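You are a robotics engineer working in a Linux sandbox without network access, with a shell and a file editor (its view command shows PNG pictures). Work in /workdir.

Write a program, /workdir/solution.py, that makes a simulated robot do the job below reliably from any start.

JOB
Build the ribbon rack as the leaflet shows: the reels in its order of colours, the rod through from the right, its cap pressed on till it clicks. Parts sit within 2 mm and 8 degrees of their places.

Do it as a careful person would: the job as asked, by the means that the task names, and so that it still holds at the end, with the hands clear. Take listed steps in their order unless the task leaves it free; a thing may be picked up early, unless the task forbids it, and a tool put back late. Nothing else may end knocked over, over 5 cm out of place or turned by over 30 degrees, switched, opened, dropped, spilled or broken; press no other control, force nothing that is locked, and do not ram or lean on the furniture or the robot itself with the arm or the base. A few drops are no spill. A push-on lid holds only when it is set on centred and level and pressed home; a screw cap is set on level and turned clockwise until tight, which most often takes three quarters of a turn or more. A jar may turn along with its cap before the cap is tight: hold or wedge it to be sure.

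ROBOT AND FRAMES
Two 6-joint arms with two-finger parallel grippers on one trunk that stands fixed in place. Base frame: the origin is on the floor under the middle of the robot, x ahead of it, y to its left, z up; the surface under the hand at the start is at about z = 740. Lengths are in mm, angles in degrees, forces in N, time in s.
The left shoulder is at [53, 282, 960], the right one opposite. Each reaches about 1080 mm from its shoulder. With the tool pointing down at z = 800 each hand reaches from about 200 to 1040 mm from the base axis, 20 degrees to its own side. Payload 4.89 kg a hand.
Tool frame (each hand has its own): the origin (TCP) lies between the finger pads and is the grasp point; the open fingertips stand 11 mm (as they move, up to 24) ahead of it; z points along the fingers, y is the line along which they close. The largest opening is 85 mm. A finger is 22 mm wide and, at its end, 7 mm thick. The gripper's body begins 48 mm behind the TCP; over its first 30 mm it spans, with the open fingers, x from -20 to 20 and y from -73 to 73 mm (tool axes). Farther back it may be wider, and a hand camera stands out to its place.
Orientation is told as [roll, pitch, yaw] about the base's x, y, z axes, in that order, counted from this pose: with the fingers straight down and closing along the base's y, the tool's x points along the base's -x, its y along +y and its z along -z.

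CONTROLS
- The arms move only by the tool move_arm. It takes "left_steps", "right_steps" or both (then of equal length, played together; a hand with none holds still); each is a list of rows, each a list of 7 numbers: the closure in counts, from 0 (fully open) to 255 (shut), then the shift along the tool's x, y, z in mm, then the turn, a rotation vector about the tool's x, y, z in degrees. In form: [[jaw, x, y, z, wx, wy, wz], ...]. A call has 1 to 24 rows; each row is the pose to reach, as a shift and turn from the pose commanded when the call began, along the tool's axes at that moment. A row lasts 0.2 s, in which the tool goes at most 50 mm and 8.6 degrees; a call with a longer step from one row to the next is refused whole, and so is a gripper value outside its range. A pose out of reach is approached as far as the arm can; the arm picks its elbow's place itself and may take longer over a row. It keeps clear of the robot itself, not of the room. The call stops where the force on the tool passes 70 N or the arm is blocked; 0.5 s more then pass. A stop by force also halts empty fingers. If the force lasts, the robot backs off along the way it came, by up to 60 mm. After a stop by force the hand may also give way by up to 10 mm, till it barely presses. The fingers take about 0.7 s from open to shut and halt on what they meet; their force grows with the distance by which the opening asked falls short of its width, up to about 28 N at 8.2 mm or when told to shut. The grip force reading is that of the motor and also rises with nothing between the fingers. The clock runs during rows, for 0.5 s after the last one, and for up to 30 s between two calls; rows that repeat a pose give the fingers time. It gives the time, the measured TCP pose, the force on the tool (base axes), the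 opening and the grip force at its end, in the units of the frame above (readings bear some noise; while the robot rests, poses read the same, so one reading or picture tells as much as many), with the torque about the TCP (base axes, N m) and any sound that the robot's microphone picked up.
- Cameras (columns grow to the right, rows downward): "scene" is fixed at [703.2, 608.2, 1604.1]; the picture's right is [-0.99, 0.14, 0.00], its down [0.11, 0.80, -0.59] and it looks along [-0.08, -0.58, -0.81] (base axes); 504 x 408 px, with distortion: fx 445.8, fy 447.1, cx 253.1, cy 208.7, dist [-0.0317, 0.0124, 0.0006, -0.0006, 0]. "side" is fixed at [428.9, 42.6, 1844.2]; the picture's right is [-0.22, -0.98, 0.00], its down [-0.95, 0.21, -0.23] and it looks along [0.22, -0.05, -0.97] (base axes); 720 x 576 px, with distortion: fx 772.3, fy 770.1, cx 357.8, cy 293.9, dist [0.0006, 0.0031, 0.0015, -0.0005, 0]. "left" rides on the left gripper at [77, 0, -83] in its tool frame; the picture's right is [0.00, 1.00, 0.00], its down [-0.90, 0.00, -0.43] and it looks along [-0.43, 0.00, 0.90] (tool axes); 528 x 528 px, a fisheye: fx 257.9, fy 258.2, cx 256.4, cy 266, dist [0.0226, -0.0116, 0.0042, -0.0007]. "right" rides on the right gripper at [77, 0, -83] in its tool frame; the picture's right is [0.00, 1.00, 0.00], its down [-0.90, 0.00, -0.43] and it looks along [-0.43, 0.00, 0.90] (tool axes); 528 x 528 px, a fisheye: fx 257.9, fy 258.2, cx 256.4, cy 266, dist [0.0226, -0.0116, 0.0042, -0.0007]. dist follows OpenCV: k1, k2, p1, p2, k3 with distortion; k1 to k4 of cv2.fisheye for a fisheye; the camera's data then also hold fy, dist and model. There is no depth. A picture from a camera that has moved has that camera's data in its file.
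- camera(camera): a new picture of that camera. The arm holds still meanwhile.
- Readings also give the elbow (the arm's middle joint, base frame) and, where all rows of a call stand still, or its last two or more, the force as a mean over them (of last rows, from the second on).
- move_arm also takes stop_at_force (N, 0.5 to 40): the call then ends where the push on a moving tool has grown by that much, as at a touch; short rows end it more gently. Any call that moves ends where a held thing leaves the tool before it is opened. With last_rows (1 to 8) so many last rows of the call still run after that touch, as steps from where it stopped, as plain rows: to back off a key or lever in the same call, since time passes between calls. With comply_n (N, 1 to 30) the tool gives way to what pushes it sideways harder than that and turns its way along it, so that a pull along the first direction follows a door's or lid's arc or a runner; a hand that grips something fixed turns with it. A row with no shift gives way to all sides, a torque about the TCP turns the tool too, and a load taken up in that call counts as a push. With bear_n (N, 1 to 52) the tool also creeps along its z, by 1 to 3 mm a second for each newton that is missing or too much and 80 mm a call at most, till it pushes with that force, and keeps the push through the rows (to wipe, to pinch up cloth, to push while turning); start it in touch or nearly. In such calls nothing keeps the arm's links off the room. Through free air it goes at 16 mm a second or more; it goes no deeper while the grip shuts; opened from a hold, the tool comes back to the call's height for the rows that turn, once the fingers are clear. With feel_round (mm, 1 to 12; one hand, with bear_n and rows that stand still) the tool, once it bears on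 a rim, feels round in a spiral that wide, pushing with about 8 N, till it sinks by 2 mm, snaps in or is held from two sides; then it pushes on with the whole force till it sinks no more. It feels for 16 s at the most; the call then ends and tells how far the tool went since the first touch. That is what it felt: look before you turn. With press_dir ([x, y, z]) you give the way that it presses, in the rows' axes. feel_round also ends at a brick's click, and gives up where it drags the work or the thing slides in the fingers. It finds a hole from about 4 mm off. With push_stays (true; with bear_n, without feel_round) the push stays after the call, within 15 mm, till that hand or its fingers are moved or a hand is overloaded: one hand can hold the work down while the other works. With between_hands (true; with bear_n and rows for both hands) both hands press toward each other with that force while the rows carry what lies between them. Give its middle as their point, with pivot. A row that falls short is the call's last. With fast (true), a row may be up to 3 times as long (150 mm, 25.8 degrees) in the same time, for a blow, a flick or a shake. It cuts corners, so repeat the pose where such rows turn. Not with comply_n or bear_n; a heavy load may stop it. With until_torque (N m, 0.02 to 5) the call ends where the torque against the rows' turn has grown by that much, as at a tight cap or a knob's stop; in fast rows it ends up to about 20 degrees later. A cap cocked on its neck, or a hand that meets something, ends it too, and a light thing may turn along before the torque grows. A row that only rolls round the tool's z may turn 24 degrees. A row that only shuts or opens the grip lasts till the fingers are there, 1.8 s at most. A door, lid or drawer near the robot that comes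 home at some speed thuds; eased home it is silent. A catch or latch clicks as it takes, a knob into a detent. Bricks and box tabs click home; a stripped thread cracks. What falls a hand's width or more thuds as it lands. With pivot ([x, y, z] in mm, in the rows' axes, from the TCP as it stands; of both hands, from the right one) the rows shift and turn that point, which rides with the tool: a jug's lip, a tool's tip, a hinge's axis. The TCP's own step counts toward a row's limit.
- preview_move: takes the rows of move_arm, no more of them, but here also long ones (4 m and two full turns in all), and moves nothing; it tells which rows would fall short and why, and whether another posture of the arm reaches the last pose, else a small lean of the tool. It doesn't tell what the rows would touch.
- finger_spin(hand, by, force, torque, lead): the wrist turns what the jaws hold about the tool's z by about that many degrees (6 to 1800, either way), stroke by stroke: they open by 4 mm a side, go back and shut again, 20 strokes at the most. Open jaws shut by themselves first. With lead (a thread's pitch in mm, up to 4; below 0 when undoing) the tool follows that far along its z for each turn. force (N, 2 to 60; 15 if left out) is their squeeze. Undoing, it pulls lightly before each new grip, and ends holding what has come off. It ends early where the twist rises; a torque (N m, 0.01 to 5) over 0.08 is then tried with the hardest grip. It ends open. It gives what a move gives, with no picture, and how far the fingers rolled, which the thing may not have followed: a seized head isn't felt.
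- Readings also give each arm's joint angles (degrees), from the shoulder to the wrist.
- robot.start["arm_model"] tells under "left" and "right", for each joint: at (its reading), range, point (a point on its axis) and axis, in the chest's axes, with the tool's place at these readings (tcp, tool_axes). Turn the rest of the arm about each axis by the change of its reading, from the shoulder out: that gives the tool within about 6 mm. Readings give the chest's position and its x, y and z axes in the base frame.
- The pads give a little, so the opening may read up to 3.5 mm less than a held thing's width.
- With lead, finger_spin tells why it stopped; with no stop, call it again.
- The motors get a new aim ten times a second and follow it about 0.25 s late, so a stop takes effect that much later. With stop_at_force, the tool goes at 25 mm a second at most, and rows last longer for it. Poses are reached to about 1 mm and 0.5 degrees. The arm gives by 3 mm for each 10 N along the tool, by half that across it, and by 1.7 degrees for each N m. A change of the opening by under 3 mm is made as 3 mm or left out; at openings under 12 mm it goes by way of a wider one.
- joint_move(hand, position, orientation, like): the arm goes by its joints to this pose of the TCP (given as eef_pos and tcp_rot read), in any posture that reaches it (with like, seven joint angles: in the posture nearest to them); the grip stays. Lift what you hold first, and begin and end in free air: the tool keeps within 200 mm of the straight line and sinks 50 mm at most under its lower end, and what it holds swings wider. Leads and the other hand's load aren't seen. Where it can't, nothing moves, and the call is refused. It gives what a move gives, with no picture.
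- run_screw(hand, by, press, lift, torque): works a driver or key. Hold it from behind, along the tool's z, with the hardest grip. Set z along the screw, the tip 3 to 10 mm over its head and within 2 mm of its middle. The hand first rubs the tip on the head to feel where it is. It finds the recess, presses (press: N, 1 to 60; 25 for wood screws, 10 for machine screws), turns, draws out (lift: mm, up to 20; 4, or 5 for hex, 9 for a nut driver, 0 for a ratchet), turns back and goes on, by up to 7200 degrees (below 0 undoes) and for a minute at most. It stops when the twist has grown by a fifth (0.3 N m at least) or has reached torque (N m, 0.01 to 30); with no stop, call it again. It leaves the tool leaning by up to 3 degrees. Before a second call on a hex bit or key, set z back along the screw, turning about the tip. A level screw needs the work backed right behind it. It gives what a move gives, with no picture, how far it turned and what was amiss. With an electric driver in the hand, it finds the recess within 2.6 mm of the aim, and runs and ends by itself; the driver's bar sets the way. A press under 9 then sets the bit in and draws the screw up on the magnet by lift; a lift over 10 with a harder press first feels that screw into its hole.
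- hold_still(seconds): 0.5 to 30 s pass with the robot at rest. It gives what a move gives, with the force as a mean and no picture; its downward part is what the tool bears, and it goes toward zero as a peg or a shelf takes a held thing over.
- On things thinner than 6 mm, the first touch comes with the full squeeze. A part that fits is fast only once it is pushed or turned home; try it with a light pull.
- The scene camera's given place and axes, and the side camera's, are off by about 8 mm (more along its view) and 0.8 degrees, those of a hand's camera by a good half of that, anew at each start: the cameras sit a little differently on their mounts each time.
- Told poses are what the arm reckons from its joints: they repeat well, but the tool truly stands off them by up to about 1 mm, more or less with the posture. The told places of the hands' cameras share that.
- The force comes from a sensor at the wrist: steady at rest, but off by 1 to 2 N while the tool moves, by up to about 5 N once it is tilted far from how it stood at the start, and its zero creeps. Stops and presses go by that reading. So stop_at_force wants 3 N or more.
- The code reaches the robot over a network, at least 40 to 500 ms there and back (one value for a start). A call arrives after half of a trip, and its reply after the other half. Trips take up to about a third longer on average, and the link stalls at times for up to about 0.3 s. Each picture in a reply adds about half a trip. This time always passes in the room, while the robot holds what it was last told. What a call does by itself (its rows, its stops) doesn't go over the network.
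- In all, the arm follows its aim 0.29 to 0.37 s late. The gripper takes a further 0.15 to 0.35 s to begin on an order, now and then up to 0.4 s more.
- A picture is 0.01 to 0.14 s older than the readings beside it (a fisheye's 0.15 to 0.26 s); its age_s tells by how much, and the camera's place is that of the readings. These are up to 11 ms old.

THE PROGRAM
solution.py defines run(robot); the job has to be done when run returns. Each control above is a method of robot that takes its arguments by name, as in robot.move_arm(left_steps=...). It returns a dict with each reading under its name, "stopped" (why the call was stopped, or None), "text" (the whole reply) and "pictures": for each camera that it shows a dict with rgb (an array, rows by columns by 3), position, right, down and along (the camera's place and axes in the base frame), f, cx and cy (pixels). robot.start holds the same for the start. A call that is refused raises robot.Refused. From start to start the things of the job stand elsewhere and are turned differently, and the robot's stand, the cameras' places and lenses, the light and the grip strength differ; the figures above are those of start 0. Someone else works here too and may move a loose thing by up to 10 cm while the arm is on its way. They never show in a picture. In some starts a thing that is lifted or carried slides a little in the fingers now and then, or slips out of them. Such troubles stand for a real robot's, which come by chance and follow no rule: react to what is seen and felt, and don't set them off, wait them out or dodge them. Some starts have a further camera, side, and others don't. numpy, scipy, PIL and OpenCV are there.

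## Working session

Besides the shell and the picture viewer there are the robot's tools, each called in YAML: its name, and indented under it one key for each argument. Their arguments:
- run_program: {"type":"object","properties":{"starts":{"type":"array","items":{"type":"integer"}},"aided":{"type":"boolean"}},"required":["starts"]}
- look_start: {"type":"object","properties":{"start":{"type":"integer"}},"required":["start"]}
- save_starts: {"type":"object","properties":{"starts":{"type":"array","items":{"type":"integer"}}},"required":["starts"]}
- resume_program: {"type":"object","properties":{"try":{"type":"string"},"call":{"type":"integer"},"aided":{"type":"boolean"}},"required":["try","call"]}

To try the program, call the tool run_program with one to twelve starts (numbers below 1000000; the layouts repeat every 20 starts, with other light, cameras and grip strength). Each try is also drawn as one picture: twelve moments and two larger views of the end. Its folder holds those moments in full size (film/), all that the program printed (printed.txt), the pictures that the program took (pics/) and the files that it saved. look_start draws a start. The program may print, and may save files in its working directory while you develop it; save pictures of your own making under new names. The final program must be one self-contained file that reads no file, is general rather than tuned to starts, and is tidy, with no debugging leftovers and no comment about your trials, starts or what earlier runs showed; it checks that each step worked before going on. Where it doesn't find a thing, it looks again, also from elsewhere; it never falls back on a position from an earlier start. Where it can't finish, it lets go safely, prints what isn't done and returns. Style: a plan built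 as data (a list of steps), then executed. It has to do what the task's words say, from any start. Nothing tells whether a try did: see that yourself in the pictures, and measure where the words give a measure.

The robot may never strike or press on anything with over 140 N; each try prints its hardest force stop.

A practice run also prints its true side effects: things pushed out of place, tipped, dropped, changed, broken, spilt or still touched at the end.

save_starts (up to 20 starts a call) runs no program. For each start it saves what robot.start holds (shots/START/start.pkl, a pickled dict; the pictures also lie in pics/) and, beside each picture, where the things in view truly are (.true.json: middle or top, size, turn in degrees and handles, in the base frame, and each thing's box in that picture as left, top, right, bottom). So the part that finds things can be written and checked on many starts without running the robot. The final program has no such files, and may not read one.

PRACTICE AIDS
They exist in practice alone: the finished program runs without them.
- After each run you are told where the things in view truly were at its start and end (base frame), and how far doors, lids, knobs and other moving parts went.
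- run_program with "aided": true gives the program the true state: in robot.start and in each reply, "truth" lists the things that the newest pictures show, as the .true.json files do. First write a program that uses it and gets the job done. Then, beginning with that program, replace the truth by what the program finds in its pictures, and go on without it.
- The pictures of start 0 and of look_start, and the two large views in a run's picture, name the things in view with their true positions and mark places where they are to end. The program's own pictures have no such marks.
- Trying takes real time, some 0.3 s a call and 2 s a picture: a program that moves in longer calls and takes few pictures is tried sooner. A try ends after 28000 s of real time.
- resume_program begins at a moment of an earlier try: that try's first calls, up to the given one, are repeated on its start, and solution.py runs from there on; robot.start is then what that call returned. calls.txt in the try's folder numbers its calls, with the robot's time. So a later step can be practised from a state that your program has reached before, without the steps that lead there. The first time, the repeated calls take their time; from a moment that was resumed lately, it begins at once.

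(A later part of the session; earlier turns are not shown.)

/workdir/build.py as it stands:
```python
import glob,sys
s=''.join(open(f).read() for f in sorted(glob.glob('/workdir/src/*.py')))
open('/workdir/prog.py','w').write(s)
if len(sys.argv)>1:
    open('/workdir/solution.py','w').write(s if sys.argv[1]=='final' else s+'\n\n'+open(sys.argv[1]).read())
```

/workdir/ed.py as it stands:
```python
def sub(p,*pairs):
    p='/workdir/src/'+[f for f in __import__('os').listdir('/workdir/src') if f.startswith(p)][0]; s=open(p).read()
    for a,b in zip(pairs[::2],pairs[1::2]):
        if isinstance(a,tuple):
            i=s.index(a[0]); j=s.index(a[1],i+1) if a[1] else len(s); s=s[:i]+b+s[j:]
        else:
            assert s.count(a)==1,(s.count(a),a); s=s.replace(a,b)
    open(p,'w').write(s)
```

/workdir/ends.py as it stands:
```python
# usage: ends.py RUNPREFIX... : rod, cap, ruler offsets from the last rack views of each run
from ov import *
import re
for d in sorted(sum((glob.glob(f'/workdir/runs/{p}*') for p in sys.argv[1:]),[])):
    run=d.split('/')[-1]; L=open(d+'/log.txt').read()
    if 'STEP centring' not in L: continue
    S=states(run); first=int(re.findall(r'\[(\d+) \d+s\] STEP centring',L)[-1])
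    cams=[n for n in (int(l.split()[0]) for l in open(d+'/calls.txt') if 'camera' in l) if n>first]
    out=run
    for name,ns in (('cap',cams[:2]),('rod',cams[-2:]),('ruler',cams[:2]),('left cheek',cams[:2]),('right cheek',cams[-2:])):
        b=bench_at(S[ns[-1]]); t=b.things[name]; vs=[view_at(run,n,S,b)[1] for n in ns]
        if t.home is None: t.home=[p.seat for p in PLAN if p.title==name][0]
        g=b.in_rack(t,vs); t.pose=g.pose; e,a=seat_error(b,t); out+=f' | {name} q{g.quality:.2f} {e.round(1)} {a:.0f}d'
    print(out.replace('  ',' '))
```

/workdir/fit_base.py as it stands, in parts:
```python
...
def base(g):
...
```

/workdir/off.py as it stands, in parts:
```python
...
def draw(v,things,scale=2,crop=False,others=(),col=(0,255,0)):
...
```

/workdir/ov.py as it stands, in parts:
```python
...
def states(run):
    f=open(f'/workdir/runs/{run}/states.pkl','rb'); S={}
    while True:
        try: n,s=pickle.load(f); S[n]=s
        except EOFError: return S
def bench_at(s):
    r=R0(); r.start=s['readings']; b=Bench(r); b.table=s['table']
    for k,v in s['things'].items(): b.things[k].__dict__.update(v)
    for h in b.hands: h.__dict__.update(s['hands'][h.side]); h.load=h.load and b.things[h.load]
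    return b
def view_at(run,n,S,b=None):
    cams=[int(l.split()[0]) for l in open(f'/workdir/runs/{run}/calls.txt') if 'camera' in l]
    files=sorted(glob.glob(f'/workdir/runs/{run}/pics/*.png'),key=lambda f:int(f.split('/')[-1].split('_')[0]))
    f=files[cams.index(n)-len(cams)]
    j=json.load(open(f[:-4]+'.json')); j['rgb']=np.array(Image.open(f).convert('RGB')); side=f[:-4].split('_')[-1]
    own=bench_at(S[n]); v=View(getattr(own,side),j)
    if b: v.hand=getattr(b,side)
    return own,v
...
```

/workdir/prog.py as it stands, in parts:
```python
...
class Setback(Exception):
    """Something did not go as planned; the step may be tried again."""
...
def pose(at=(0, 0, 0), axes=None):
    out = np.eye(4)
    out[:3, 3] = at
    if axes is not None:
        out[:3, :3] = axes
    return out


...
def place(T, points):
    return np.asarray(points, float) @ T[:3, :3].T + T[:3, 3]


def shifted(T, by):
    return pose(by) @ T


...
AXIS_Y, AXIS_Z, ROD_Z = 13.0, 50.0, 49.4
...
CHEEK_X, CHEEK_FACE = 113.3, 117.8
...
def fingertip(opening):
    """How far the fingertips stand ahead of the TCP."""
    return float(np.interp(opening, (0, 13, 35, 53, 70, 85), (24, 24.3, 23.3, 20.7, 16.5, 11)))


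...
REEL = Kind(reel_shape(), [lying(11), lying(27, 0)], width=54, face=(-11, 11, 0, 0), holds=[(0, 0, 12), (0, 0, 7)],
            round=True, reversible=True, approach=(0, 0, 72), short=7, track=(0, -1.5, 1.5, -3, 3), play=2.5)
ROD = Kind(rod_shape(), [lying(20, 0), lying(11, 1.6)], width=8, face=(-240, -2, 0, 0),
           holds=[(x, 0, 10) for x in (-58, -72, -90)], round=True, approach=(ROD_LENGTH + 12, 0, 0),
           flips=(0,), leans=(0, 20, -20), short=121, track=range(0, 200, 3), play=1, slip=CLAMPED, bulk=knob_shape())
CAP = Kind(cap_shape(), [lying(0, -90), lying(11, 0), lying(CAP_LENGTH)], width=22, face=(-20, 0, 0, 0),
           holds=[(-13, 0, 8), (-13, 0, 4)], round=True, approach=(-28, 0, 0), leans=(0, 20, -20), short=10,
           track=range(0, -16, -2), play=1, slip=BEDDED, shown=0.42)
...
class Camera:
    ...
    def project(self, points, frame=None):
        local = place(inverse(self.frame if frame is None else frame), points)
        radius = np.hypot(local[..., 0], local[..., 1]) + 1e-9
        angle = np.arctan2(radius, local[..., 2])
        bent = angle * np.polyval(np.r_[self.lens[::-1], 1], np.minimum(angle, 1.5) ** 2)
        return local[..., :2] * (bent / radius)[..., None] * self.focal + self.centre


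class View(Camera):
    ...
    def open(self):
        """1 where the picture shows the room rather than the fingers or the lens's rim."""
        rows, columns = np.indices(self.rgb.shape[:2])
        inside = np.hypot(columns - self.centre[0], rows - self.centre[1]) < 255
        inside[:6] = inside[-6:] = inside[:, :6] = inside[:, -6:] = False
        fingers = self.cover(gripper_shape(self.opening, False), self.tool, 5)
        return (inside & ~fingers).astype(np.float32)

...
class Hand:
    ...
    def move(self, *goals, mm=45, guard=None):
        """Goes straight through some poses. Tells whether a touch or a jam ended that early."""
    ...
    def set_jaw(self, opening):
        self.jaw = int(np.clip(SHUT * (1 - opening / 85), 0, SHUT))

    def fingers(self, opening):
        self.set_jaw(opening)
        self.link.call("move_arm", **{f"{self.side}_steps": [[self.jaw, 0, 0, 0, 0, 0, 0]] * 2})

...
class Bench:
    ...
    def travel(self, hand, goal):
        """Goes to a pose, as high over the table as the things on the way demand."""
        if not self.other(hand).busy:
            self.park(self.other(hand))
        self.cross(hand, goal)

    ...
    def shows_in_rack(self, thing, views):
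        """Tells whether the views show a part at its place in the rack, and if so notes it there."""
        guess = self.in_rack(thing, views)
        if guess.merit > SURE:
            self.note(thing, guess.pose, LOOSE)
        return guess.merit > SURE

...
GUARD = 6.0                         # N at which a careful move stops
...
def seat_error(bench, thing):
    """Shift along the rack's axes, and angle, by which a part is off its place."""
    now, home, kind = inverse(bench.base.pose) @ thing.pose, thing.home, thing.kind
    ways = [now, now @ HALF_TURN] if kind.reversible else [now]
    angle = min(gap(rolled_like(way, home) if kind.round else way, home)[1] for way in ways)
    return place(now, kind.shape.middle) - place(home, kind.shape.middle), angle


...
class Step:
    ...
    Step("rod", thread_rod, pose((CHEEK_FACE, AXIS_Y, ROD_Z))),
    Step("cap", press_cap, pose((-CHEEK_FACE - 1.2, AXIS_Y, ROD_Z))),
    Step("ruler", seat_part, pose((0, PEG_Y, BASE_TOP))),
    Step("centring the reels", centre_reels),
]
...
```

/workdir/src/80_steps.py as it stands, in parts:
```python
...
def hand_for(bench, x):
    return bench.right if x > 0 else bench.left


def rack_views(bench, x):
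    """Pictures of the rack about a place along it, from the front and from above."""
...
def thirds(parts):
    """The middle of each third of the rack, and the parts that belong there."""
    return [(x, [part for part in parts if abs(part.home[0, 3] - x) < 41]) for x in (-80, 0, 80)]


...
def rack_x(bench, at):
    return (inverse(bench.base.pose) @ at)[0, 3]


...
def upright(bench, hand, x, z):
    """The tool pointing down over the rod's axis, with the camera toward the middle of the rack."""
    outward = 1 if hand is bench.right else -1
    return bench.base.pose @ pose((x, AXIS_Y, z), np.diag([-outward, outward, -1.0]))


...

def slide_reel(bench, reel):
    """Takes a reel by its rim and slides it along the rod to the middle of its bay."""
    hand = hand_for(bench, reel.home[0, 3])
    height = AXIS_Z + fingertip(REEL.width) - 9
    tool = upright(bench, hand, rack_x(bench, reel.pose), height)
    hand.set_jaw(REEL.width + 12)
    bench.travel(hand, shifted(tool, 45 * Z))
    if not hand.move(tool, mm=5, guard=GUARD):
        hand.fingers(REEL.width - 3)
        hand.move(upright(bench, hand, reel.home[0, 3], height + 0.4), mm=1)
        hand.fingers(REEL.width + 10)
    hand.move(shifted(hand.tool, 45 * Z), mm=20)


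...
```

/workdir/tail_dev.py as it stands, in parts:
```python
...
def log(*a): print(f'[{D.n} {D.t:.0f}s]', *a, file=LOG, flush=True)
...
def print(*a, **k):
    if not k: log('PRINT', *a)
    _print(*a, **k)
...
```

```bash
cd /workdir && export OMP_NUM_THREADS=1 OPENBLAS_NUM_THREADS=1 && cat > t_z.py <<'E'
import glob,re,numpy as np
for d in sorted(glob.glob('runs/01[3567]*')):
    L=open(d+'/log.txt').read().split('\n'); out=[]
    for l in L:
        m=re.findall(r'array\(\[([^\]]*)\]\)',l)
        if len(m)==4:
            a=[np.array([float(x) for x in s.split(',')]) for s in m]
            out.append(f"{np.linalg.norm(a[0]-a[2]):.1f}/{np.linalg.norm(a[1][:2]-a[3][:2])/2:.0f}{'*' if 'snap' in l else ''}")
    if out: print(d[5:],' '.join(out[-10:-1]))
E
python3 t_z.py; cat > t_z.py <<'E'
from ov import *
import re
ims=[]
for run in ('016_start98','016_start90','016_start94','017_start99'):
    d='/workdir/runs/'+run; L=open(d+'/log.txt').read(); S=states(run); first=int(re.findall(r'\[(\d+) \d+s\] STEP centring',L)[-1])
    cams=[n for n in (int(l.split()[0]) for l in open(d+'/calls.txt') if 'camera' in l) if n>first][:2]; col=[]
    for n in cams:
        b,v=view_at(run,n,S); t=b.things['cap']; k=7; half=30
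        im=draw(v,[(CAP.shape,b.base.pose@t.home)],scale=k); c=(v.project(t.middle)*k).astype(int)
        col.append(im[c[1]-half*k:c[1]+half*k,c[0]-half*k:c[0]+half*k])
    im=np.vstack(col); cv2.putText(im,run,(5,20),0,.7,(0,255,255),2); ims.append(im)
cv2.imwrite('v/a.png',np.hstack(ims))
E
python3 t_z.py
```

```text
013_start81 303.5/0 301.6/1 300.5/1 299.2/2 299.0/5 298.8/7 298.8/7 297.7/10*
013_start82 303.4/1 301.3/1 301.5/1 299.6/1 299.4/3 299.2/6 299.1/7 299.2/9 298.0/11*
013_start84 301.8/1 300.2/1 299.7/1 299.3/4 299.2/5 298.9/7 298.8/9 298.6/10 297.8/13*
013_start85 304.5/1 302.6/1 301.3/1 300.4/0 300.2/2 299.8/5 299.7/5 299.4/8 298.3/10*
013_start86 303.7/0 302.7/0 302.1/0 300.7/1 300.7/3 300.5/5 300.4/7 300.2/8 299.0/10*
013_start87 303.9/0 304.0/0 301.0/0 300.2/2 299.9/4 299.9/4 299.4/8 299.3/10 298.8/11*
013_start88 303.5/1 301.0/1 301.2/1 300.5/3 300.5/5 300.3/7 300.2/8 300.1/10 298.8/11*
015_start100 304.3/1 302.7/1 301.1/1 300.0/4 299.9/4 299.7/8 299.7/8 299.5/10 298.6/11*
015_start89 303.4/1*
015_start92 304.6/0 302.6/0 300.8/0 300.4/0 300.0/4 300.0/6 299.8/8 299.4/10 298.5/9*
015_start96 303.0/0 302.0/1 300.7/0 299.4/2 299.4/4 299.3/6 299.2/8 299.1/9 297.9/11*
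016_start103 302.9/1 302.8/1 299.8/1 299.8/1 299.2/5 299.1/6 298.9/9 298.0/11*
016_start90 304.9/0 302.6/1 300.3/1 300.2/1 300.0/4 299.8/7 299.7/7 299.5/10 298.7/11*
016_start91 302.3/0 302.3/0 299.7/0 299.7/0 299.3/4 299.1/5 298.9/8 298.8/10 297.8/10*
016_start93 304.1/1 302.5/1 301.1/0 300.0/0 299.7/3 299.6/5 299.4/7 299.4/9 298.5/11*
016_start94 304.0/1 301.9/1 300.6/0 299.8/1 299.5/4 299.2/7 299.2/7 299.1/9 297.9/11*
016_start95 303.2/0 302.3/1 299.5/1 299.5/1 299.2/4 298.9/7 298.8/8 298.7/10 297.7/13*
016_start97 303.5/0 301.8/0 300.5/0 299.5/2 299.3/4 299.0/7 299.0/7 298.8/10 297.8/11*
016_start98 304.2/0 301.5/0 301.0/0 300.0/2 299.6/4 299.4/6 299.0/9 299.0/9 298.0/12*
017_start99 303.6/0 302.2/0 301.0/0 299.8/3 299.5/4 299.2/7 299.3/8 298.4/10*
```

View /workdir/v/a.png

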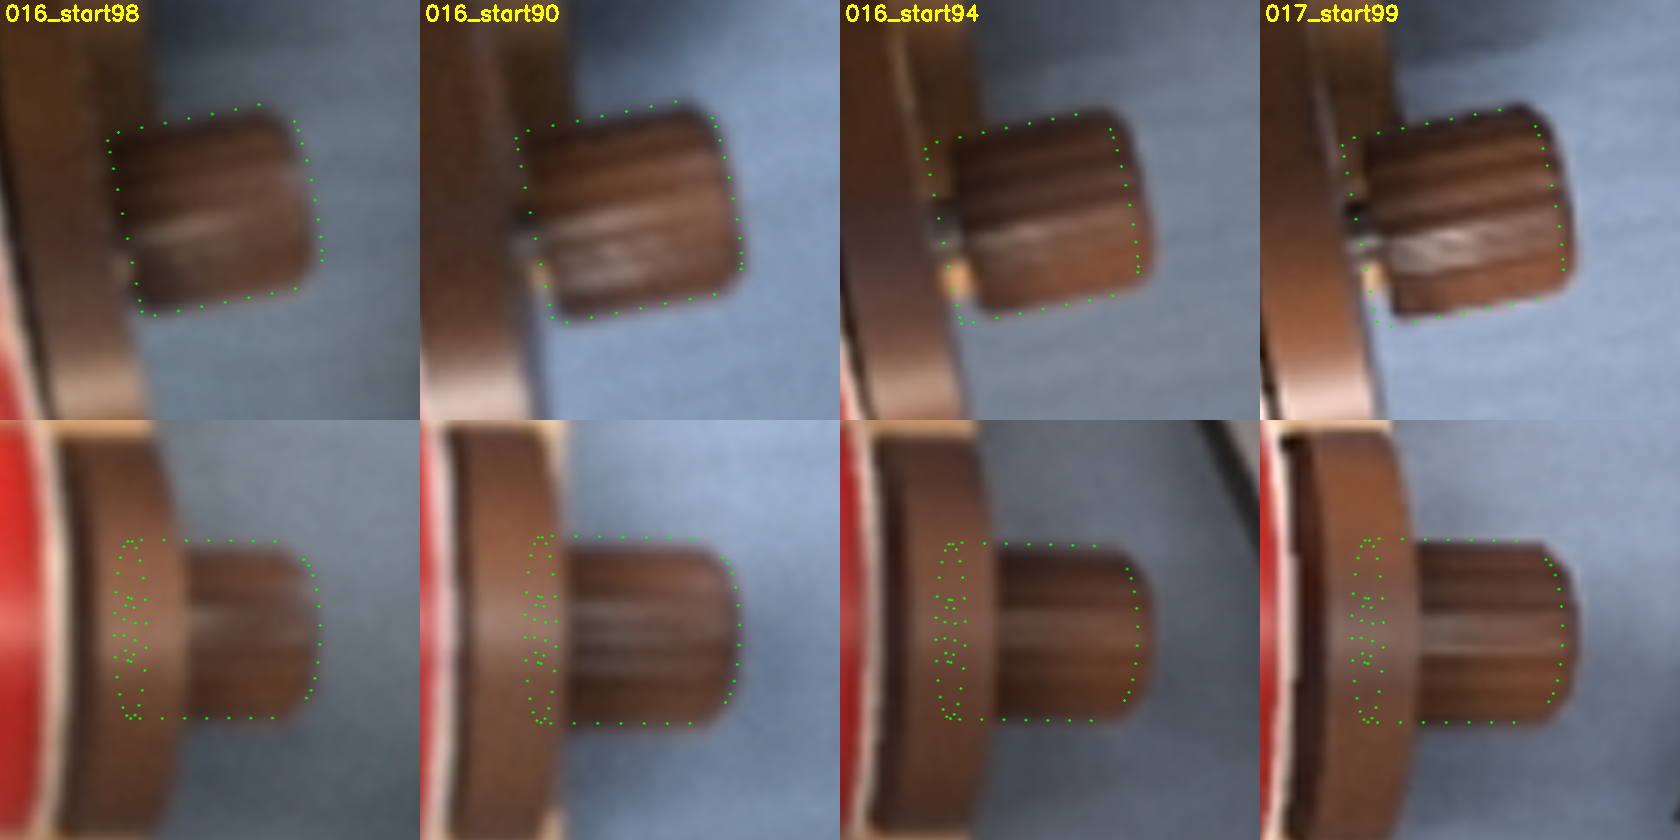

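```bash
cd /workdir && export OMP_NUM_THREADS=1 OPENBLAS_NUM_THREADS=1 && cat > t_z.py <<'E'
from ov import *
import re
ims=[]
for run in ('016_start98','016_start90','016_start94','017_start99'):
    d='/workdir/runs/'+run; L=open(d+'/log.txt').read(); S=states(run); first=int(re.findall(r'\[(\d+) \d+s\] STEP centring',L)[-1])
    ns=[int(n) for n in re.findall(r'\[(\d+) \d+s\]   in_rack pink reel 2',L) if int(n)>first]
    allc=[int(l.split()[0]) for l in open(d+'/calls.txt') if 'camera' in l]
    print(run,re.findall(r'\[(\d+) \d+s\]   in_rack (rod|cap) \d (.*)',L),'slides',[n for n in re.findall(r'\[(\d+) \d+s\]   fingers \w+ 51',L)],ns)
    cams=[allc[allc.index(ns[0])-1],ns[0]]; col=[]
    for n in cams:
        b,v=view_at(run,n,S,None); b=bench_at(S[ns[0]]); t=b.things['rod']; k=7; half=30
        im=draw(v,[(ROD.bulk,b.base.pose@t.home)],scale=k); c=(v.project(place(b.base.pose@t.home,5*X))*k).astype(int)
        col.append(im[c[1]-half*k:c[1]+half*k,c[0]-half*k:c[0]+half*k])
    im=np.vstack(col); cv2.putText(im,run,(5,20),0,.7,(0,255,255),2); ims.append(im)
cv2.imwrite('v/a.png',np.hstack(ims))
E
python3 t_z.py
```

```text
016_start98 [('344', 'rod', 'q0.72 n44 [ 0.2 -0.1  0. ]'), ('381', 'cap', 'q0.82 n69 [0.3 0.5 0.3]')] slides ['409'] [406, 416]
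016_start90 [('315', 'rod', 'q0.83 n44 [-1.2  0.  -0. ]'), ('352', 'cap', 'q0.60 n51 [-0.4  0.4  0.2]')] slides ['371', '387', '405', '411'] [402, 418]
016_start94 [('306', 'rod', 'q0.83 n64 [ 0.8 -0.   0. ]'), ('346', 'cap', 'q0.80 n67 [-2.5  0.2  0.1]')] slides ['376'] [373, 383]
017_start99 [('420', 'cap', 'q0.72 n61 [-2.3  0.3 -0. ]')] slides ['453'] [450, 460]
```

View /workdir/v/a.png

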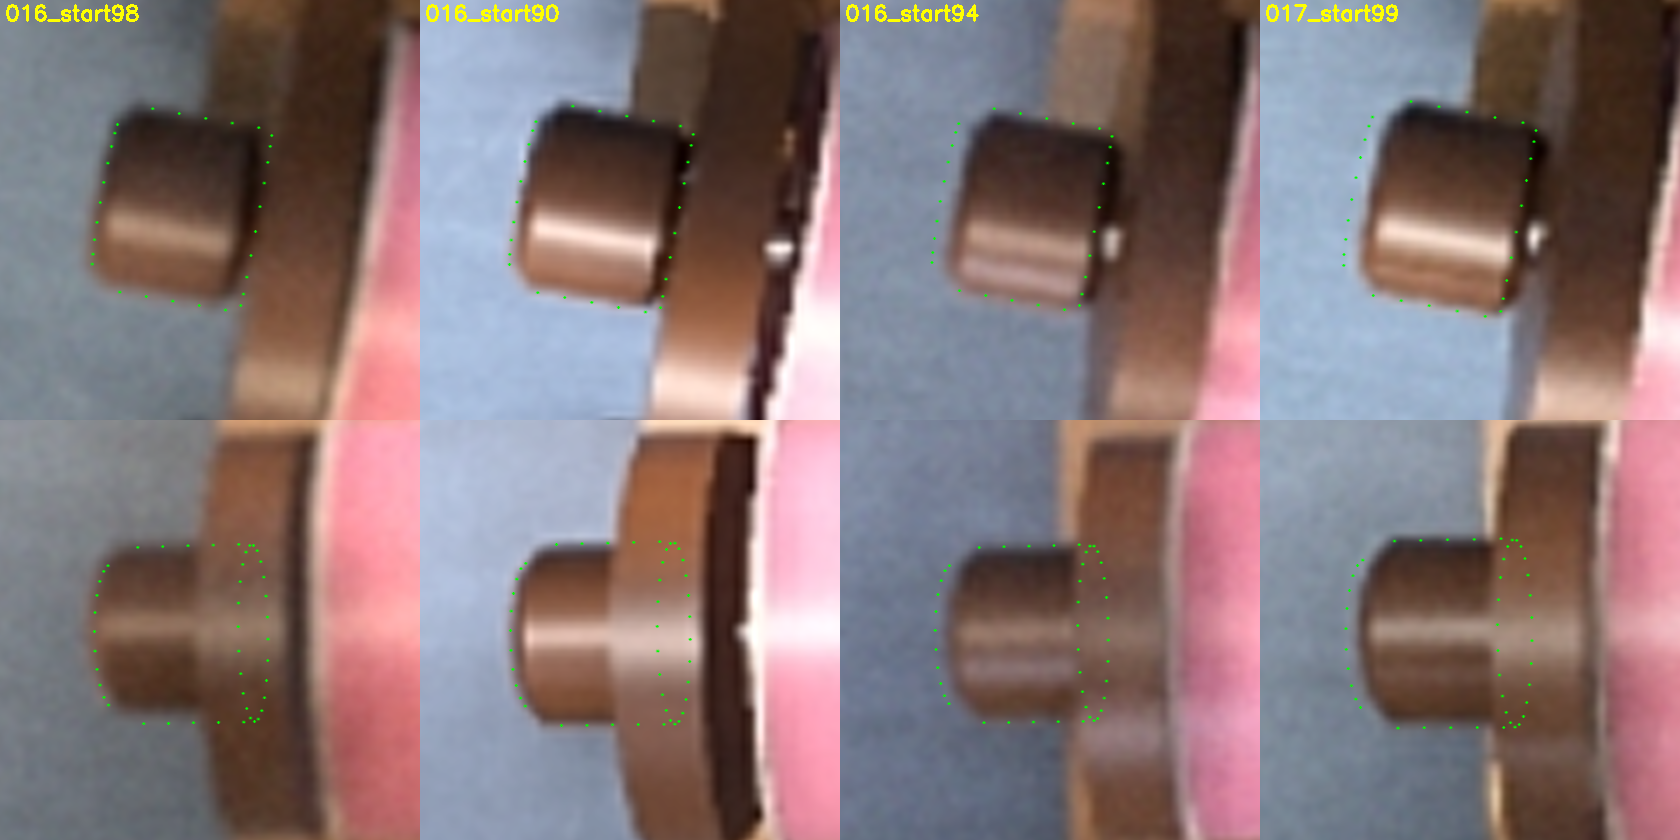

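```bash
cd /workdir && export OMP_NUM_THREADS=1 OPENBLAS_NUM_THREADS=1 && cat > t_z.py <<'E'
from ed import sub
sub('80',('def slide_reel',None),
'''def slide(bench, part):
    """Takes a reel, or the cap with the rod, by its rim and slides it along the axis to its place."""
    hand, width = hand_for(bench, part.home[0, 3]), part.kind.width
    beside, height = -19 * (part.kind is CAP), AXIS_Z + fingertip(width) - 9
    tool = upright(bench, hand, rack_x(bench, part.pose) + beside, height)
    hand.set_jaw(width + 12)
    bench.travel(hand, shifted(tool, 45 * Z))
    if not hand.move(tool, mm=5, guard=GUARD):
        hand.fingers(width - 3)
        hand.move(upright(bench, hand, part.home[0, 3] + beside, height + 0.4), mm=1)
        hand.fingers(width + 10)
    hand.move(shifted(hand.tool, 45 * Z), mm=20)


def centre_parts(bench):
    """Brings back the rod and the reels where threading and pressing have shifted them."""
    for x, parts in thirds([thing for thing in bench.things.values() if thing.kind in (CAP, REEL)]):
        for _ in range(5):
            views = rack_views(bench, x)
            astray = [p for p in parts if bench.shows_in_rack(p, views) and abs(seat_error(bench, p)[0][0]) > 1.1]
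            if not astray:
                break
            for part in reversed(astray):
                slide(bench, part)
        else:
            raise Setback(f"the {astray[0].name} does not stay in its place")
''')
sub('90',"-CHEEK_FACE - 1.2","-CHEEK_FACE - 1.7",'Step("centring the reels", centre_reels)','Step("centring rod and reels", centre_parts)')
E
python3 t_z.py && python3 build.py tail_dev.py && echo '{"drops":{"rod":60,"cap":60}}' > cfg.json; grep -n "move_arm" runs/016_start98/calls.txt | sed -n 1,2p | cut -c1-200
```

```text
1:1 1.7 s move_arm
3:3 4.4 s move_arm
```

run_program:
  starts: [104,105,106,107,108,109,110,111]
  aided: true

```text
start 104: the program ran to its end; ended at 959 s after 431 calls; force stops 0; side effects: none; picture: runs/018_start104/film.png
truly, at the start (base frame, mm): rack base middle [718.0, -89.0, 758.0], turned -86.0 degrees; end cheek middle [775.0, 187.0, 784.0], turned -85.0 degrees; divider middle [682.0, 225.0, 778.0], turned -85.0 degrees; divider middle [686.0, 180.0, 778.0], turned -85.0 degrees; divider middle [693.0, 88.0, 778.0], turned -85.0 degrees; divider middle [772.0, 233.0, 778.0], turned -85.0 degrees; divider middle [779.0, 141.0, 778.0], turned -85.0 degrees; divider middle [783.0, 95.0, 778.0], turned -85.0 degrees; end cheek middle [690.0, 134.0, 784.0], turned -85.0 degrees; ribbon reel middle [697.0, -414.0, 751.0], turned -122.0 degrees; ribbon reel middle [790.0, -292.0, 751.0], turned -176.0 degrees; ribbon reel middle [548.0, -501.0, 751.0], turned 49.0 degrees; ribbon reel middle [602.0, -161.0, 751.0], turned 84.0 degrees; ribbon reel middle [742.0, -539.0, 751.0], turned -16.0 degrees; ribbon reel middle [880.0, -397.0, 751.0], turned 35.0 degrees; ribbon reel middle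 [600.0, -358.0, 751.0], turned 142.0 degrees
truly, at the end (base frame, mm): rack base middle [718.0, -89.0, 758.0], turned -86.0 degrees; end cheek middle [739.0, -201.0, 787.0], turned -86.0 degrees; divider middle [734.0, -136.0, 781.0], turned -86.0 degrees; divider middle [731.0, -104.0, 781.0], turned -86.0 degrees; divider middle [725.0, -9.0, 781.0], turned -86.0 degrees; divider middle [736.0, -168.0, 781.0], turned -86.0 degrees; divider middle [729.0, -73.0, 781.0], turned -86.0 degrees; divider middle [727.0, -41.0, 781.0], turned -86.0 degrees; end cheek middle [722.0, 24.0, 787.0], turned -86.0 degrees; ribbon reel middle [724.0, 6.0, 790.0], turned -176.0 degrees; ribbon reel middle [726.0, -25.0, 790.0], turned -176.0 degrees; ribbon reel middle [728.0, -56.0, 789.0], turned -176.0 degrees; ribbon reel middle [731.0, -88.0, 790.0], turned 4.0 degrees; ribbon reel middle [733.0, -119.0, 789.0], turned 4.0 degrees; ribbon reel middle [735.0, -153.0, 789.0], turned -176.0 degrees; ribbon reel middle [738.0, -183.0, 790.0], turned -176.0 degrees
the rack is built

start 105: the program ran to its end; ended at 228 s after 94 calls; force stops 0; side effects: none; picture: runs/018_start105/film.png
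truly, at the start (base frame, mm): rack base middle [729.0, 66.0, 758.0], turned -92.0 degrees; end cheek middle [864.0, 396.0, 784.0], turned -102.0 degrees; divider middle [785.0, 459.0, 778.0], turned -102.0 degrees; divider middle [776.0, 414.0, 778.0], turned -102.0 degrees; divider middle [757.0, 324.0, 778.0], turned -102.0 degrees; divider middle [873.0, 441.0, 778.0], turned -102.0 degrees; divider middle [854.0, 351.0, 778.0], turned -102.0 degrees; divider middle [845.0, 306.0, 778.0], turned -102.0 degrees; end cheek middle [766.0, 369.0, 784.0], turned -102.0 degrees; ribbon reel middle [743.0, -249.0, 751.0], turned -160.0 degrees; ribbon reel middle [848.0, -104.0, 751.0], turned 87.0 degrees; ribbon reel middle [469.0, -272.0, 751.0], turned -63.0 degrees; ribbon reel middle [730.0, -126.0, 751.0], turned 89.0 degrees; ribbon reel middle [755.0, -374.0, 751.0], turned -116.0 degrees; ribbon reel middle [847.0, -239.0, 751.0], turned 17.0 degrees; ribbon reel middle [515.0, -185.0, 751.0], turned -9.0 degrees
truly, at the end (base frame, mm): rack base middle [729.0, 66.0, 758.0], turned -92.0 degrees; end cheek middle [863.0, 221.0, 764.0], turned -101.0 degrees; divider middle [785.0, 459.0, 778.0], turned -102.0 degrees; divider middle [776.0, 414.0, 778.0], turned -102.0 degrees; divider middle [757.0, 324.0, 778.0], turned -102.0 degrees; divider middle [873.0, 441.0, 778.0], turned -102.0 degrees; divider middle [854.0, 351.0, 778.0], turned -102.0 degrees; divider middle [845.0, 306.0, 778.0], turned -102.0 degrees; end cheek middle [745.0, 179.0, 787.0], turned -91.0 degrees; ribbon reel middle [743.0, -249.0, 751.0], turned -160.0 degrees; ribbon reel middle [848.0, -104.0, 751.0], turned 87.0 degrees; ribbon reel middle [469.0, -272.0, 751.0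], turned -63.0 degrees; ribbon reel middle [730.0, -126.0, 751.0], turned 89.0 degrees; ribbon reel middle [755.0, -374.0, 751.0], turned -116.0 degrees; ribbon reel middle [847.0, -239.0, 751.0], turned 17.0 degrees; ribbon reel middle [515.0, -185.0, 751.0], turned -9.0 degrees
right cheek: the right cheek has left the left hand
right cheek: no hand can get at the right cheek
right cheek: no hand can get at the right cheek
right cheek: no hand can get at the right cheek
right cheek: no hand can get at the right cheek
right cheek: no hand can get at the right cheek
right cheek: no hand can get at the right cheek
right cheek: no hand can get at the right cheek
not done: right cheek, divider 1, divider 2, divider 3, divider 4, divider 5, divider 6, red reel, orange reel, yellow reel, green reel, blue reel, purple reel, pink reel, the check before the rod, rod, cap, ruler, centring rod and reels

start 106: the program ran to its end; ended at 1036 s after 443 calls; force stops 0; side effects: none; picture: runs/018_start106/film.png
truly, at the start (base frame, mm): rack base middle [735.0, -16.0, 758.0], turned -90.0 degrees; end cheek middle [797.0, 306.0, 784.0], turned -106.0 degrees; divider middle [723.0, 375.0, 778.0], turned -106.0 degrees; divider middle [711.0, 330.0, 778.0], turned -106.0 degrees; divider middle [686.0, 242.0, 778.0], turned -106.0 degrees; divider middle [810.0, 351.0, 778.0], turned -106.0 degrees; divider middle [785.0, 262.0, 778.0], turned -106.0 degrees; divider middle [773.0, 218.0, 778.0], turned -106.0 degrees; end cheek middle [698.0, 286.0, 784.0], turned -106.0 degrees; ribbon reel middle [591.0, -202.0, 751.0], turned 115.0 degrees; ribbon reel middle [879.0, -250.0, 751.0], turned 88.0 degrees; ribbon reel middle [613.0, -461.0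, 751.0], turned -17.0 degrees; ribbon reel middle [759.0, -237.0, 751.0], turned 106.0 degrees; ribbon reel middle [760.0, -464.0, 751.0], turned -105.0 degrees; ribbon reel middle [889.0, -382.0, 751.0], turned -156.0 degrees; ribbon reel middle [588.0, -314.0, 751.0], turned 72.0 degrees
truly, at the end (base frame, mm): rack base middle [735.0, -11.0, 758.0], turned -90.0 degrees; end cheek middle [747.0, -125.0, 787.0], turned -90.0 degrees; divider middle [748.0, -91.0, 781.0], turned -90.0 degrees; divider middle [748.0, -28.0, 781.0], turned -90.0 degrees; divider middle [748.0, 36.0, 781.0], turned -90.0 degrees; divider middle [748.0, -59.0, 781.0], turned -90.0 degrees; divider middle [748.0, 5.0, 781.0], turned -90.0 degrees; divider middle [749.0, 68.0, 781.0], turned -90.0 degrees; end cheek middle [749.0, 101.0, 787.0], turned -90.0 degrees; ribbon reel middle [749.0, 83.0, 790.0], turned 180.0 degrees; ribbon reel middle [749.0, 53.0, 790.0], turned 0.0 degrees; ribbon reel middle [749.0, 20.0, 790.0], turned 0.0 degrees; ribbon reel middle [748.0, -11.0, 789.0], turned 0.0 degrees; ribbon reel middle [748.0, -43.0, 789.0], turned 180.0 degrees; ribbon reel middle [748.0, -75.0, 790.0], turned 180.0 degrees; ribbon reel middle [748.0, -107.0, 789.0], turned 180.0 degrees
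cap: the cap has left the left hand
the rack is built

start 107: the program ran to its end; ended at 1236 s after 427 calls; force stops 0; side effects: none; picture: runs/018_start107/film.png
truly, at the start (base frame, mm): rack base middle [717.0, -1.0, 758.0], turned -93.0 degrees; end cheek middle [686.0, 369.0, 784.0], turned -64.0 degrees; divider middle [585.0, 371.0, 778.0], turned -64.0 degrees; divider middle [606.0, 330.0, 778.0], turned -64.0 degrees; divider middle [646.0, 247.0, 778.0], turned -64.0 degrees; divider middle [666.0, 410.0, 778.0], turned -64.0 degrees; divider middle [707.0, 328.0, 778.0], turned -64.0 degrees; divider middle [727.0, 286.0, 778.0], turned -64.0 degrees; end cheek middle [626.0, 288.0, 784.0], turned -64.0 degrees; ribbon reel middle [726.0, -283.0, 751.0], turned 90.0 degrees; ribbon reel middle [822.0, -211.0, 751.0], turned 147.0 degrees; ribbon reel middle [514.0, -316.0, 751.0], turned 14.0 degrees; ribbon reel middle [715.0, -177.0, 751.0], turned 92.0 degrees; ribbon reel middle [676.0, -442.0, 751.0], turned -37.0 degrees; ribbon reel middle [894.0, -365.0, 751.0], turned -102.0 degrees; ribbon reel middle [605.0, -257.0, 751.0], turned -14.0 degrees
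truly, at the end (base frame, mm): rack base middle [717.0, 1.0, 758.0], turned -93.0 degrees; end cheek middle [724.0, -113.0, 787.0], turned -93.0 degrees; divider middle [728.0, -50.0, 785.0], turned -93.0 degrees; divider middle [729.0, -18.0, 788.0], turned -93.0 degrees; divider middle [735.0, 76.0, 796.0], turned -93.0 degrees; divider middle [726.0, -80.0, 783.0], turned -93.0 degrees; divider middle [731.0, 11.0, 792.0], turned -93.0 degrees; divider middle [733.0, 44.0, 793.0], turned -93.0 degrees; end cheek middle [737.0, 110.0, 805.0], turned -93.0 degrees; ribbon reel middle [735.0, 91.0, 805.0], turned -159.0 degrees; ribbon reel middle [733.0, 60.0, 802.0], turned -7.0 degrees; ribbon reel middle [732.0, 29.0, 800.0], turned -6.0 degrees; ribbon reel middle [730.0, -6.0, 797.0], turned 5.0 degrees; ribbon reel middle [729.0, -35.0, 794.0], turned -4.0 degrees; ribbon reel middle [727.0, -66.0, 792.0], turned -11.0 degrees; ribbon reel middle [725.0, -94.0, 790.0], turned -4.0 degrees
cap: the cap has left the left hand
cap: the cap does not sit in its place
cap: the cap could not be gripped
cap: no hand can get at the cap
cap: no hand can get at the cap
cap: no hand can get at the cap
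cap: no hand can get at the cap
cap: no hand can get at the cap
not done: cap, ruler, centring rod and reels

start 108: the program ran to its end; ended at 1066 s after 480 calls; force stops 0; side effects: none; picture: runs/018_start108/film.png
truly, at the start (base frame, mm): rack base middle [738.0, 57.0, 758.0], turned 92.0 degrees; end cheek middle [690.0, 320.0, 784.0], turned -117.0 degrees; divider middle [630.0, 402.0, 778.0], turned -117.0 degrees; divider middle [610.0, 361.0, 778.0], turned -117.0 degrees; divider middle [568.0, 279.0, 778.0], turned -117.0 degrees; divider middle [711.0, 361.0, 778.0], turned -117.0 degrees; divider middle [669.0, 279.0, 778.0], turned -117.0 degrees; divider middle [648.0, 238.0, 778.0], turned -117.0 degrees; end cheek middle [589.0, 320.0, 784.0], turned -117.0 degrees; ribbon reel middle [743.0, -256.0, 751.0], turned 120.0 degrees; ribbon reel middle [831.0, -137.0, 751.0], turned 85.0 degrees; ribbon reel middle [535.0, -330.0, 751.0], turned 130.0 degrees; ribbon reel middle [692.0, -144.0, 751.0], turned 118.0 degrees; ribbon reel middle [669.0, -382.0, 751.0], turned -178.0 degrees; ribbon reel middle [840.0, -289.0, 751.0], turned 100.0 degrees; ribbon reel middle [652.0, -254.0, 751.0], turned 107.0 degrees
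truly, at the end (base frame, mm): rack base middle [729.0, 45.0, 758.0], turned -90.0 degrees; end cheek middle [743.0, -67.0, 787.0], turned -90.0 degrees; divider middle [743.0, -34.0, 781.0], turned -90.0 degrees; divider middle [743.0, 30.0, 781.0], turned -90.0 degrees; divider middle [742.0, 93.0, 781.0], turned -90.0 degrees; divider middle [743.0, -2.0, 781.0], turned -90.0 degrees; divider middle [743.0, 61.0, 781.0], turned -90.0 degrees; divider middle [742.0, 124.0, 781.0], turned -90.0 degrees; end cheek middle [742.0, 159.0, 787.0], turned -90.0 degrees; ribbon reel middle [742.0, 140.0, 790.0], turned 0.0 degrees; ribbon reel middle [742.0, 109.0, 790.0], turned 0.0 degrees; ribbon reel middle [742.0, 77.0, 790.0], turned -180.0 degrees; ribbon reel middle [742.0, 47.0, 789.0], turned 0.0 degrees; ribbon reel middle [743.0, 14.0, 789.0], turned -180.0 degrees; ribbon reel middle [743.0, -18.0, 789.0], turned 0.0 degrees; ribbon reel middle [743.0, -50.0, 790.0], turned -180.0 degrees
divider 1: the divider 1 has left the left hand
cap: the cap has left the left hand
cap: the cap has left the left hand
the rack is built

start 109: the program ran to its end; ended at 955 s after 384 calls; force stops 0; side effects: none; picture: runs/018_start109/film.png
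truly, at the start (base frame, mm): rack base middle [777.0, -81.0, 758.0], turned -91.0 degrees; end cheek middle [750.0, 264.0, 784.0], turned -90.0 degrees; divider middle [660.0, 310.0, 778.0], turned -90.0 degrees; divider middle [660.0, 264.0, 778.0], turned -90.0 degrees; divider middle [660.0, 172.0, 778.0], turned -90.0 degrees; divider middle [750.0, 310.0, 778.0], turned -90.0 degrees; divider middle [750.0, 218.0, 778.0], turned -90.0 degrees; divider middle [750.0, 172.0, 778.0], turned -90.0 degrees; end cheek middle [660.0, 218.0, 784.0], turned -90.0 degrees; ribbon reel middle [734.0, -491.0, 751.0], turned -62.0 degrees; ribbon reel middle [886.0, -226.0, 751.0], turned 90.0 degrees; ribbon reel middle [635.0, -522.0, 751.0], turned 180.0 degrees; ribbon reel middle [782.0, -319.0, 751.0], turned 80.0 degrees; ribbon reel middle [933.0, -507.0, 751.0], turned 111.0 degrees; ribbon reel middle [991.0, -330.0, 751.0], turned -121.0 degrees; ribbon reel middle [609.0, -367.0, 751.0], turned -158.0 degrees
truly, at the end (base frame, mm): rack base middle [777.0, -81.0, 758.0], turned -91.0 degrees; end cheek middle [789.0, -195.0, 787.0], turned -91.0 degrees; divider middle [790.0, -129.0, 781.0], turned -91.0 degrees; divider middle [790.0, -98.0, 781.0], turned -91.0 degrees; divider middle [791.0, -2.0, 781.0], turned -90.0 degrees; divider middle [789.0, -161.0, 781.0], turned -91.0 degrees; divider middle [790.0, -66.0, 781.0], turned -91.0 degrees; divider middle [791.0, -34.0, 781.0], turned -91.0 degrees; end cheek middle [791.0, 31.0, 787.0], turned -91.0 degrees; ribbon reel middle [791.0, 14.0, 790.0], turned -1.0 degrees; ribbon reel middle [791.0, -18.0, 790.0], turned -1.0 degrees; ribbon reel middle [791.0, -49.0, 789.0], turned 179.0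 degrees; ribbon reel middle [790.0, -81.0, 790.0], turned -1.0 degrees; ribbon reel middle [790.0, -113.0, 790.0], turned -1.0 degrees; ribbon reel middle [789.0, -145.0, 790.0], turned -1.0 degrees; ribbon reel middle [789.0, -177.0, 789.0], turned 179.0 degrees
the rack is built

start 110: the program ran to its end; ended at 990 s after 343 calls; force stops 0; side effects: none; picture: runs/018_start110/film.png
truly, at the start (base frame, mm): rack base middle [713.0, 1.0, 758.0], turned -97.0 degrees; end cheek middle [789.0, 335.0, 784.0], turned -79.0 degrees; divider middle [692.0, 363.0, 778.0], turned -79.0 degrees; divider middle [701.0, 318.0, 778.0], turned -79.0 degrees; divider middle [718.0, 228.0, 778.0], turned -79.0 degrees; divider middle [780.0, 380.0, 778.0], turned -79.0 degrees; divider middle [798.0, 290.0, 778.0], turned -79.0 degrees; divider middle [806.0, 245.0, 778.0], turned -79.0 degrees; end cheek middle [709.0, 273.0, 784.0], turned -79.0 degrees; ribbon reel middle [711.0, -308.0, 751.0], turned 92.0 degrees; ribbon reel middle [881.0, -320.0, 751.0], turned 151.0 degrees; ribbon reel middle [552.0, -424.0, 751.0], turned -176.0 degrees; ribbon reel middle [791.0, -229.0, 751.0], turned -165.0 degrees; ribbon reel middle [661.0, -388.0, 751.0], turned 161.0 degrees; ribbon reel middle [772.0, -386.0, 751.0], turned -94.0 degrees; ribbon reel middle [699.0, -218.0, 751.0], turned 82.0 degrees
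truly, at the end (base frame, mm): rack base middle [713.0, 0.0, 758.0], turned -97.0 degrees; end cheek middle [711.0, -114.0, 787.0], turned -97.0 degrees; divider middle [719.0, -48.0, 781.0], turned -97.0 degrees; divider middle [723.0, -17.0, 781.0], turned -97.0 degrees; divider middle [736.0, 77.0, 781.0], turned -97.0 degrees; divider middle [715.0, -80.0, 781.0], turned -97.0 degrees; divider middle [727.0, 14.0, 781.0], turned -97.0 degrees; divider middle [732.0, 46.0, 781.0], turned -97.0 degrees; end cheek middle [739.0, 111.0, 787.0], turned -97.0 degrees; ribbon reel middle [737.0, 93.0, 790.0], turned 173.0 degrees; ribbon reel middle [733.0, 62.0, 789.0], turned -7.0 degrees; ribbon reel middle [730.0, 32.0, 790.0], turned 173.0 degrees; ribbon reel middle [725.0, -2.0, 790.0], turned -7.0 degrees; ribbon reel middle [722.0, -32.0, 790.0], turned 173.0 degrees; ribbon reel middle [718.0, -64.0, 789.0], turned -7.0 degrees; ribbon reel middle [714.0, -96.0, 789.0], turned 173.0 degrees
cap: the cap has left the left hand
cap: no hand can get at the cap
cap: no hand can get at the cap
cap: no hand can get at the cap
cap: no hand can get at the cap
cap: no hand can get at the cap
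cap: no hand can get at the cap
cap: no hand can get at the cap
not done: cap, ruler, centring rod and reels

start 111: the program ran to its end; ended at 491 s after 184 calls; force stops 0; side effects: none; picture: runs/018_start111/film.png
truly, at the start (base frame, mm): rack base middle [458.0, -52.0, 758.0], turned -18.0 degrees; end cheek middle [632.0, 296.0, 784.0], turned -88.0 degrees; divider middle [540.0, 338.0, 778.0], turned -88.0 degrees; divider middle [542.0, 292.0, 778.0], turned -88.0 degrees; divider middle [546.0, 200.0, 778.0], turned -88.0 degrees; divider middle [630.0, 342.0, 778.0], turned -88.0 degrees; divider middle [634.0, 250.0, 778.0], turned -88.0 degrees; divider middle [636.0, 204.0, 778.0], turned -88.0 degrees; end cheek middle [544.0, 246.0, 784.0], turned -88.0 degrees; ribbon reel middle [542.0, -246.0, 751.0], turned 111.0 degrees; ribbon reel middle [751.0, -304.0, 751.0], turned -21.0 degrees; ribbon reel middle [415.0, -355.0, 751.0], turned 78.0 degrees; ribbon reel middle [646.0, -293.0, 751.0], turned 163.0 degrees; ribbon reel middle [573.0, -536.0, 751.0], turned 46.0 degrees; ribbon reel middle [842.0, -362.0, 751.0], turned 125.0 degrees; ribbon reel middle [530.0, -404.0, 751.0], turned 74.0 degrees
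truly, at the end (base frame, mm): rack base middle [641.0, -60.0, 758.0], turned -78.0 degrees; end cheek middle [676.0, -168.0, 787.0], turned -78.0 degrees; divider middle [663.0, -105.0, 781.0], turned -78.0 degrees; divider middle [656.0, -73.0, 781.0], turned -78.0 degrees; divider middle [637.0, 20.0, 781.0], turned -78.0 degrees; divider middle [632.0, 265.0, 757.0], turned -172.0 degrees; divider middle [650.0, -42.0, 781.0], turned -78.0 degrees; divider middle [643.0, -11.0, 781.0], turned -78.0 degrees; end cheek middle [630.0, 53.0, 787.0], turned -78.0 degrees; ribbon reel middle [542.0, -246.0, 751.0], turned 111.0 degrees; ribbon reel middle [751.0, -304.0, 751.0], turned -21.0 degrees; ribbon reel middle [415.0, -355.0, 751.0], turned 78.0 degrees; ribbon reel middle [646.0, -293.0, 751.0], turned 163.0 degrees; ribbon reel middle [573.0, -536.0, 751.0], turned 46.0 degrees; ribbon reel middle [842.0, -362.0, 751.0], turned 125.0 degrees; ribbon reel middle [530.0, -404.0, 751.0], turned 74.0 degrees
divider 6: the divider 6 has left the left hand
divider 6: no hand can get at the divider 6
divider 6: no hand can get at the divider 6
divider 6: no hand can get at the divider 6
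divider 6: no hand can get at the divider 6
divider 6: no hand can get at the divider 6
divider 6: no hand can get at the divider 6
divider 6: no hand can get at the divider 6
not done: divider 6, red reel, orange reel, yellow reel, green reel, blue reel, purple reel, pink reel, the check before the rod, rod, cap, ruler, centring rod and reels
```

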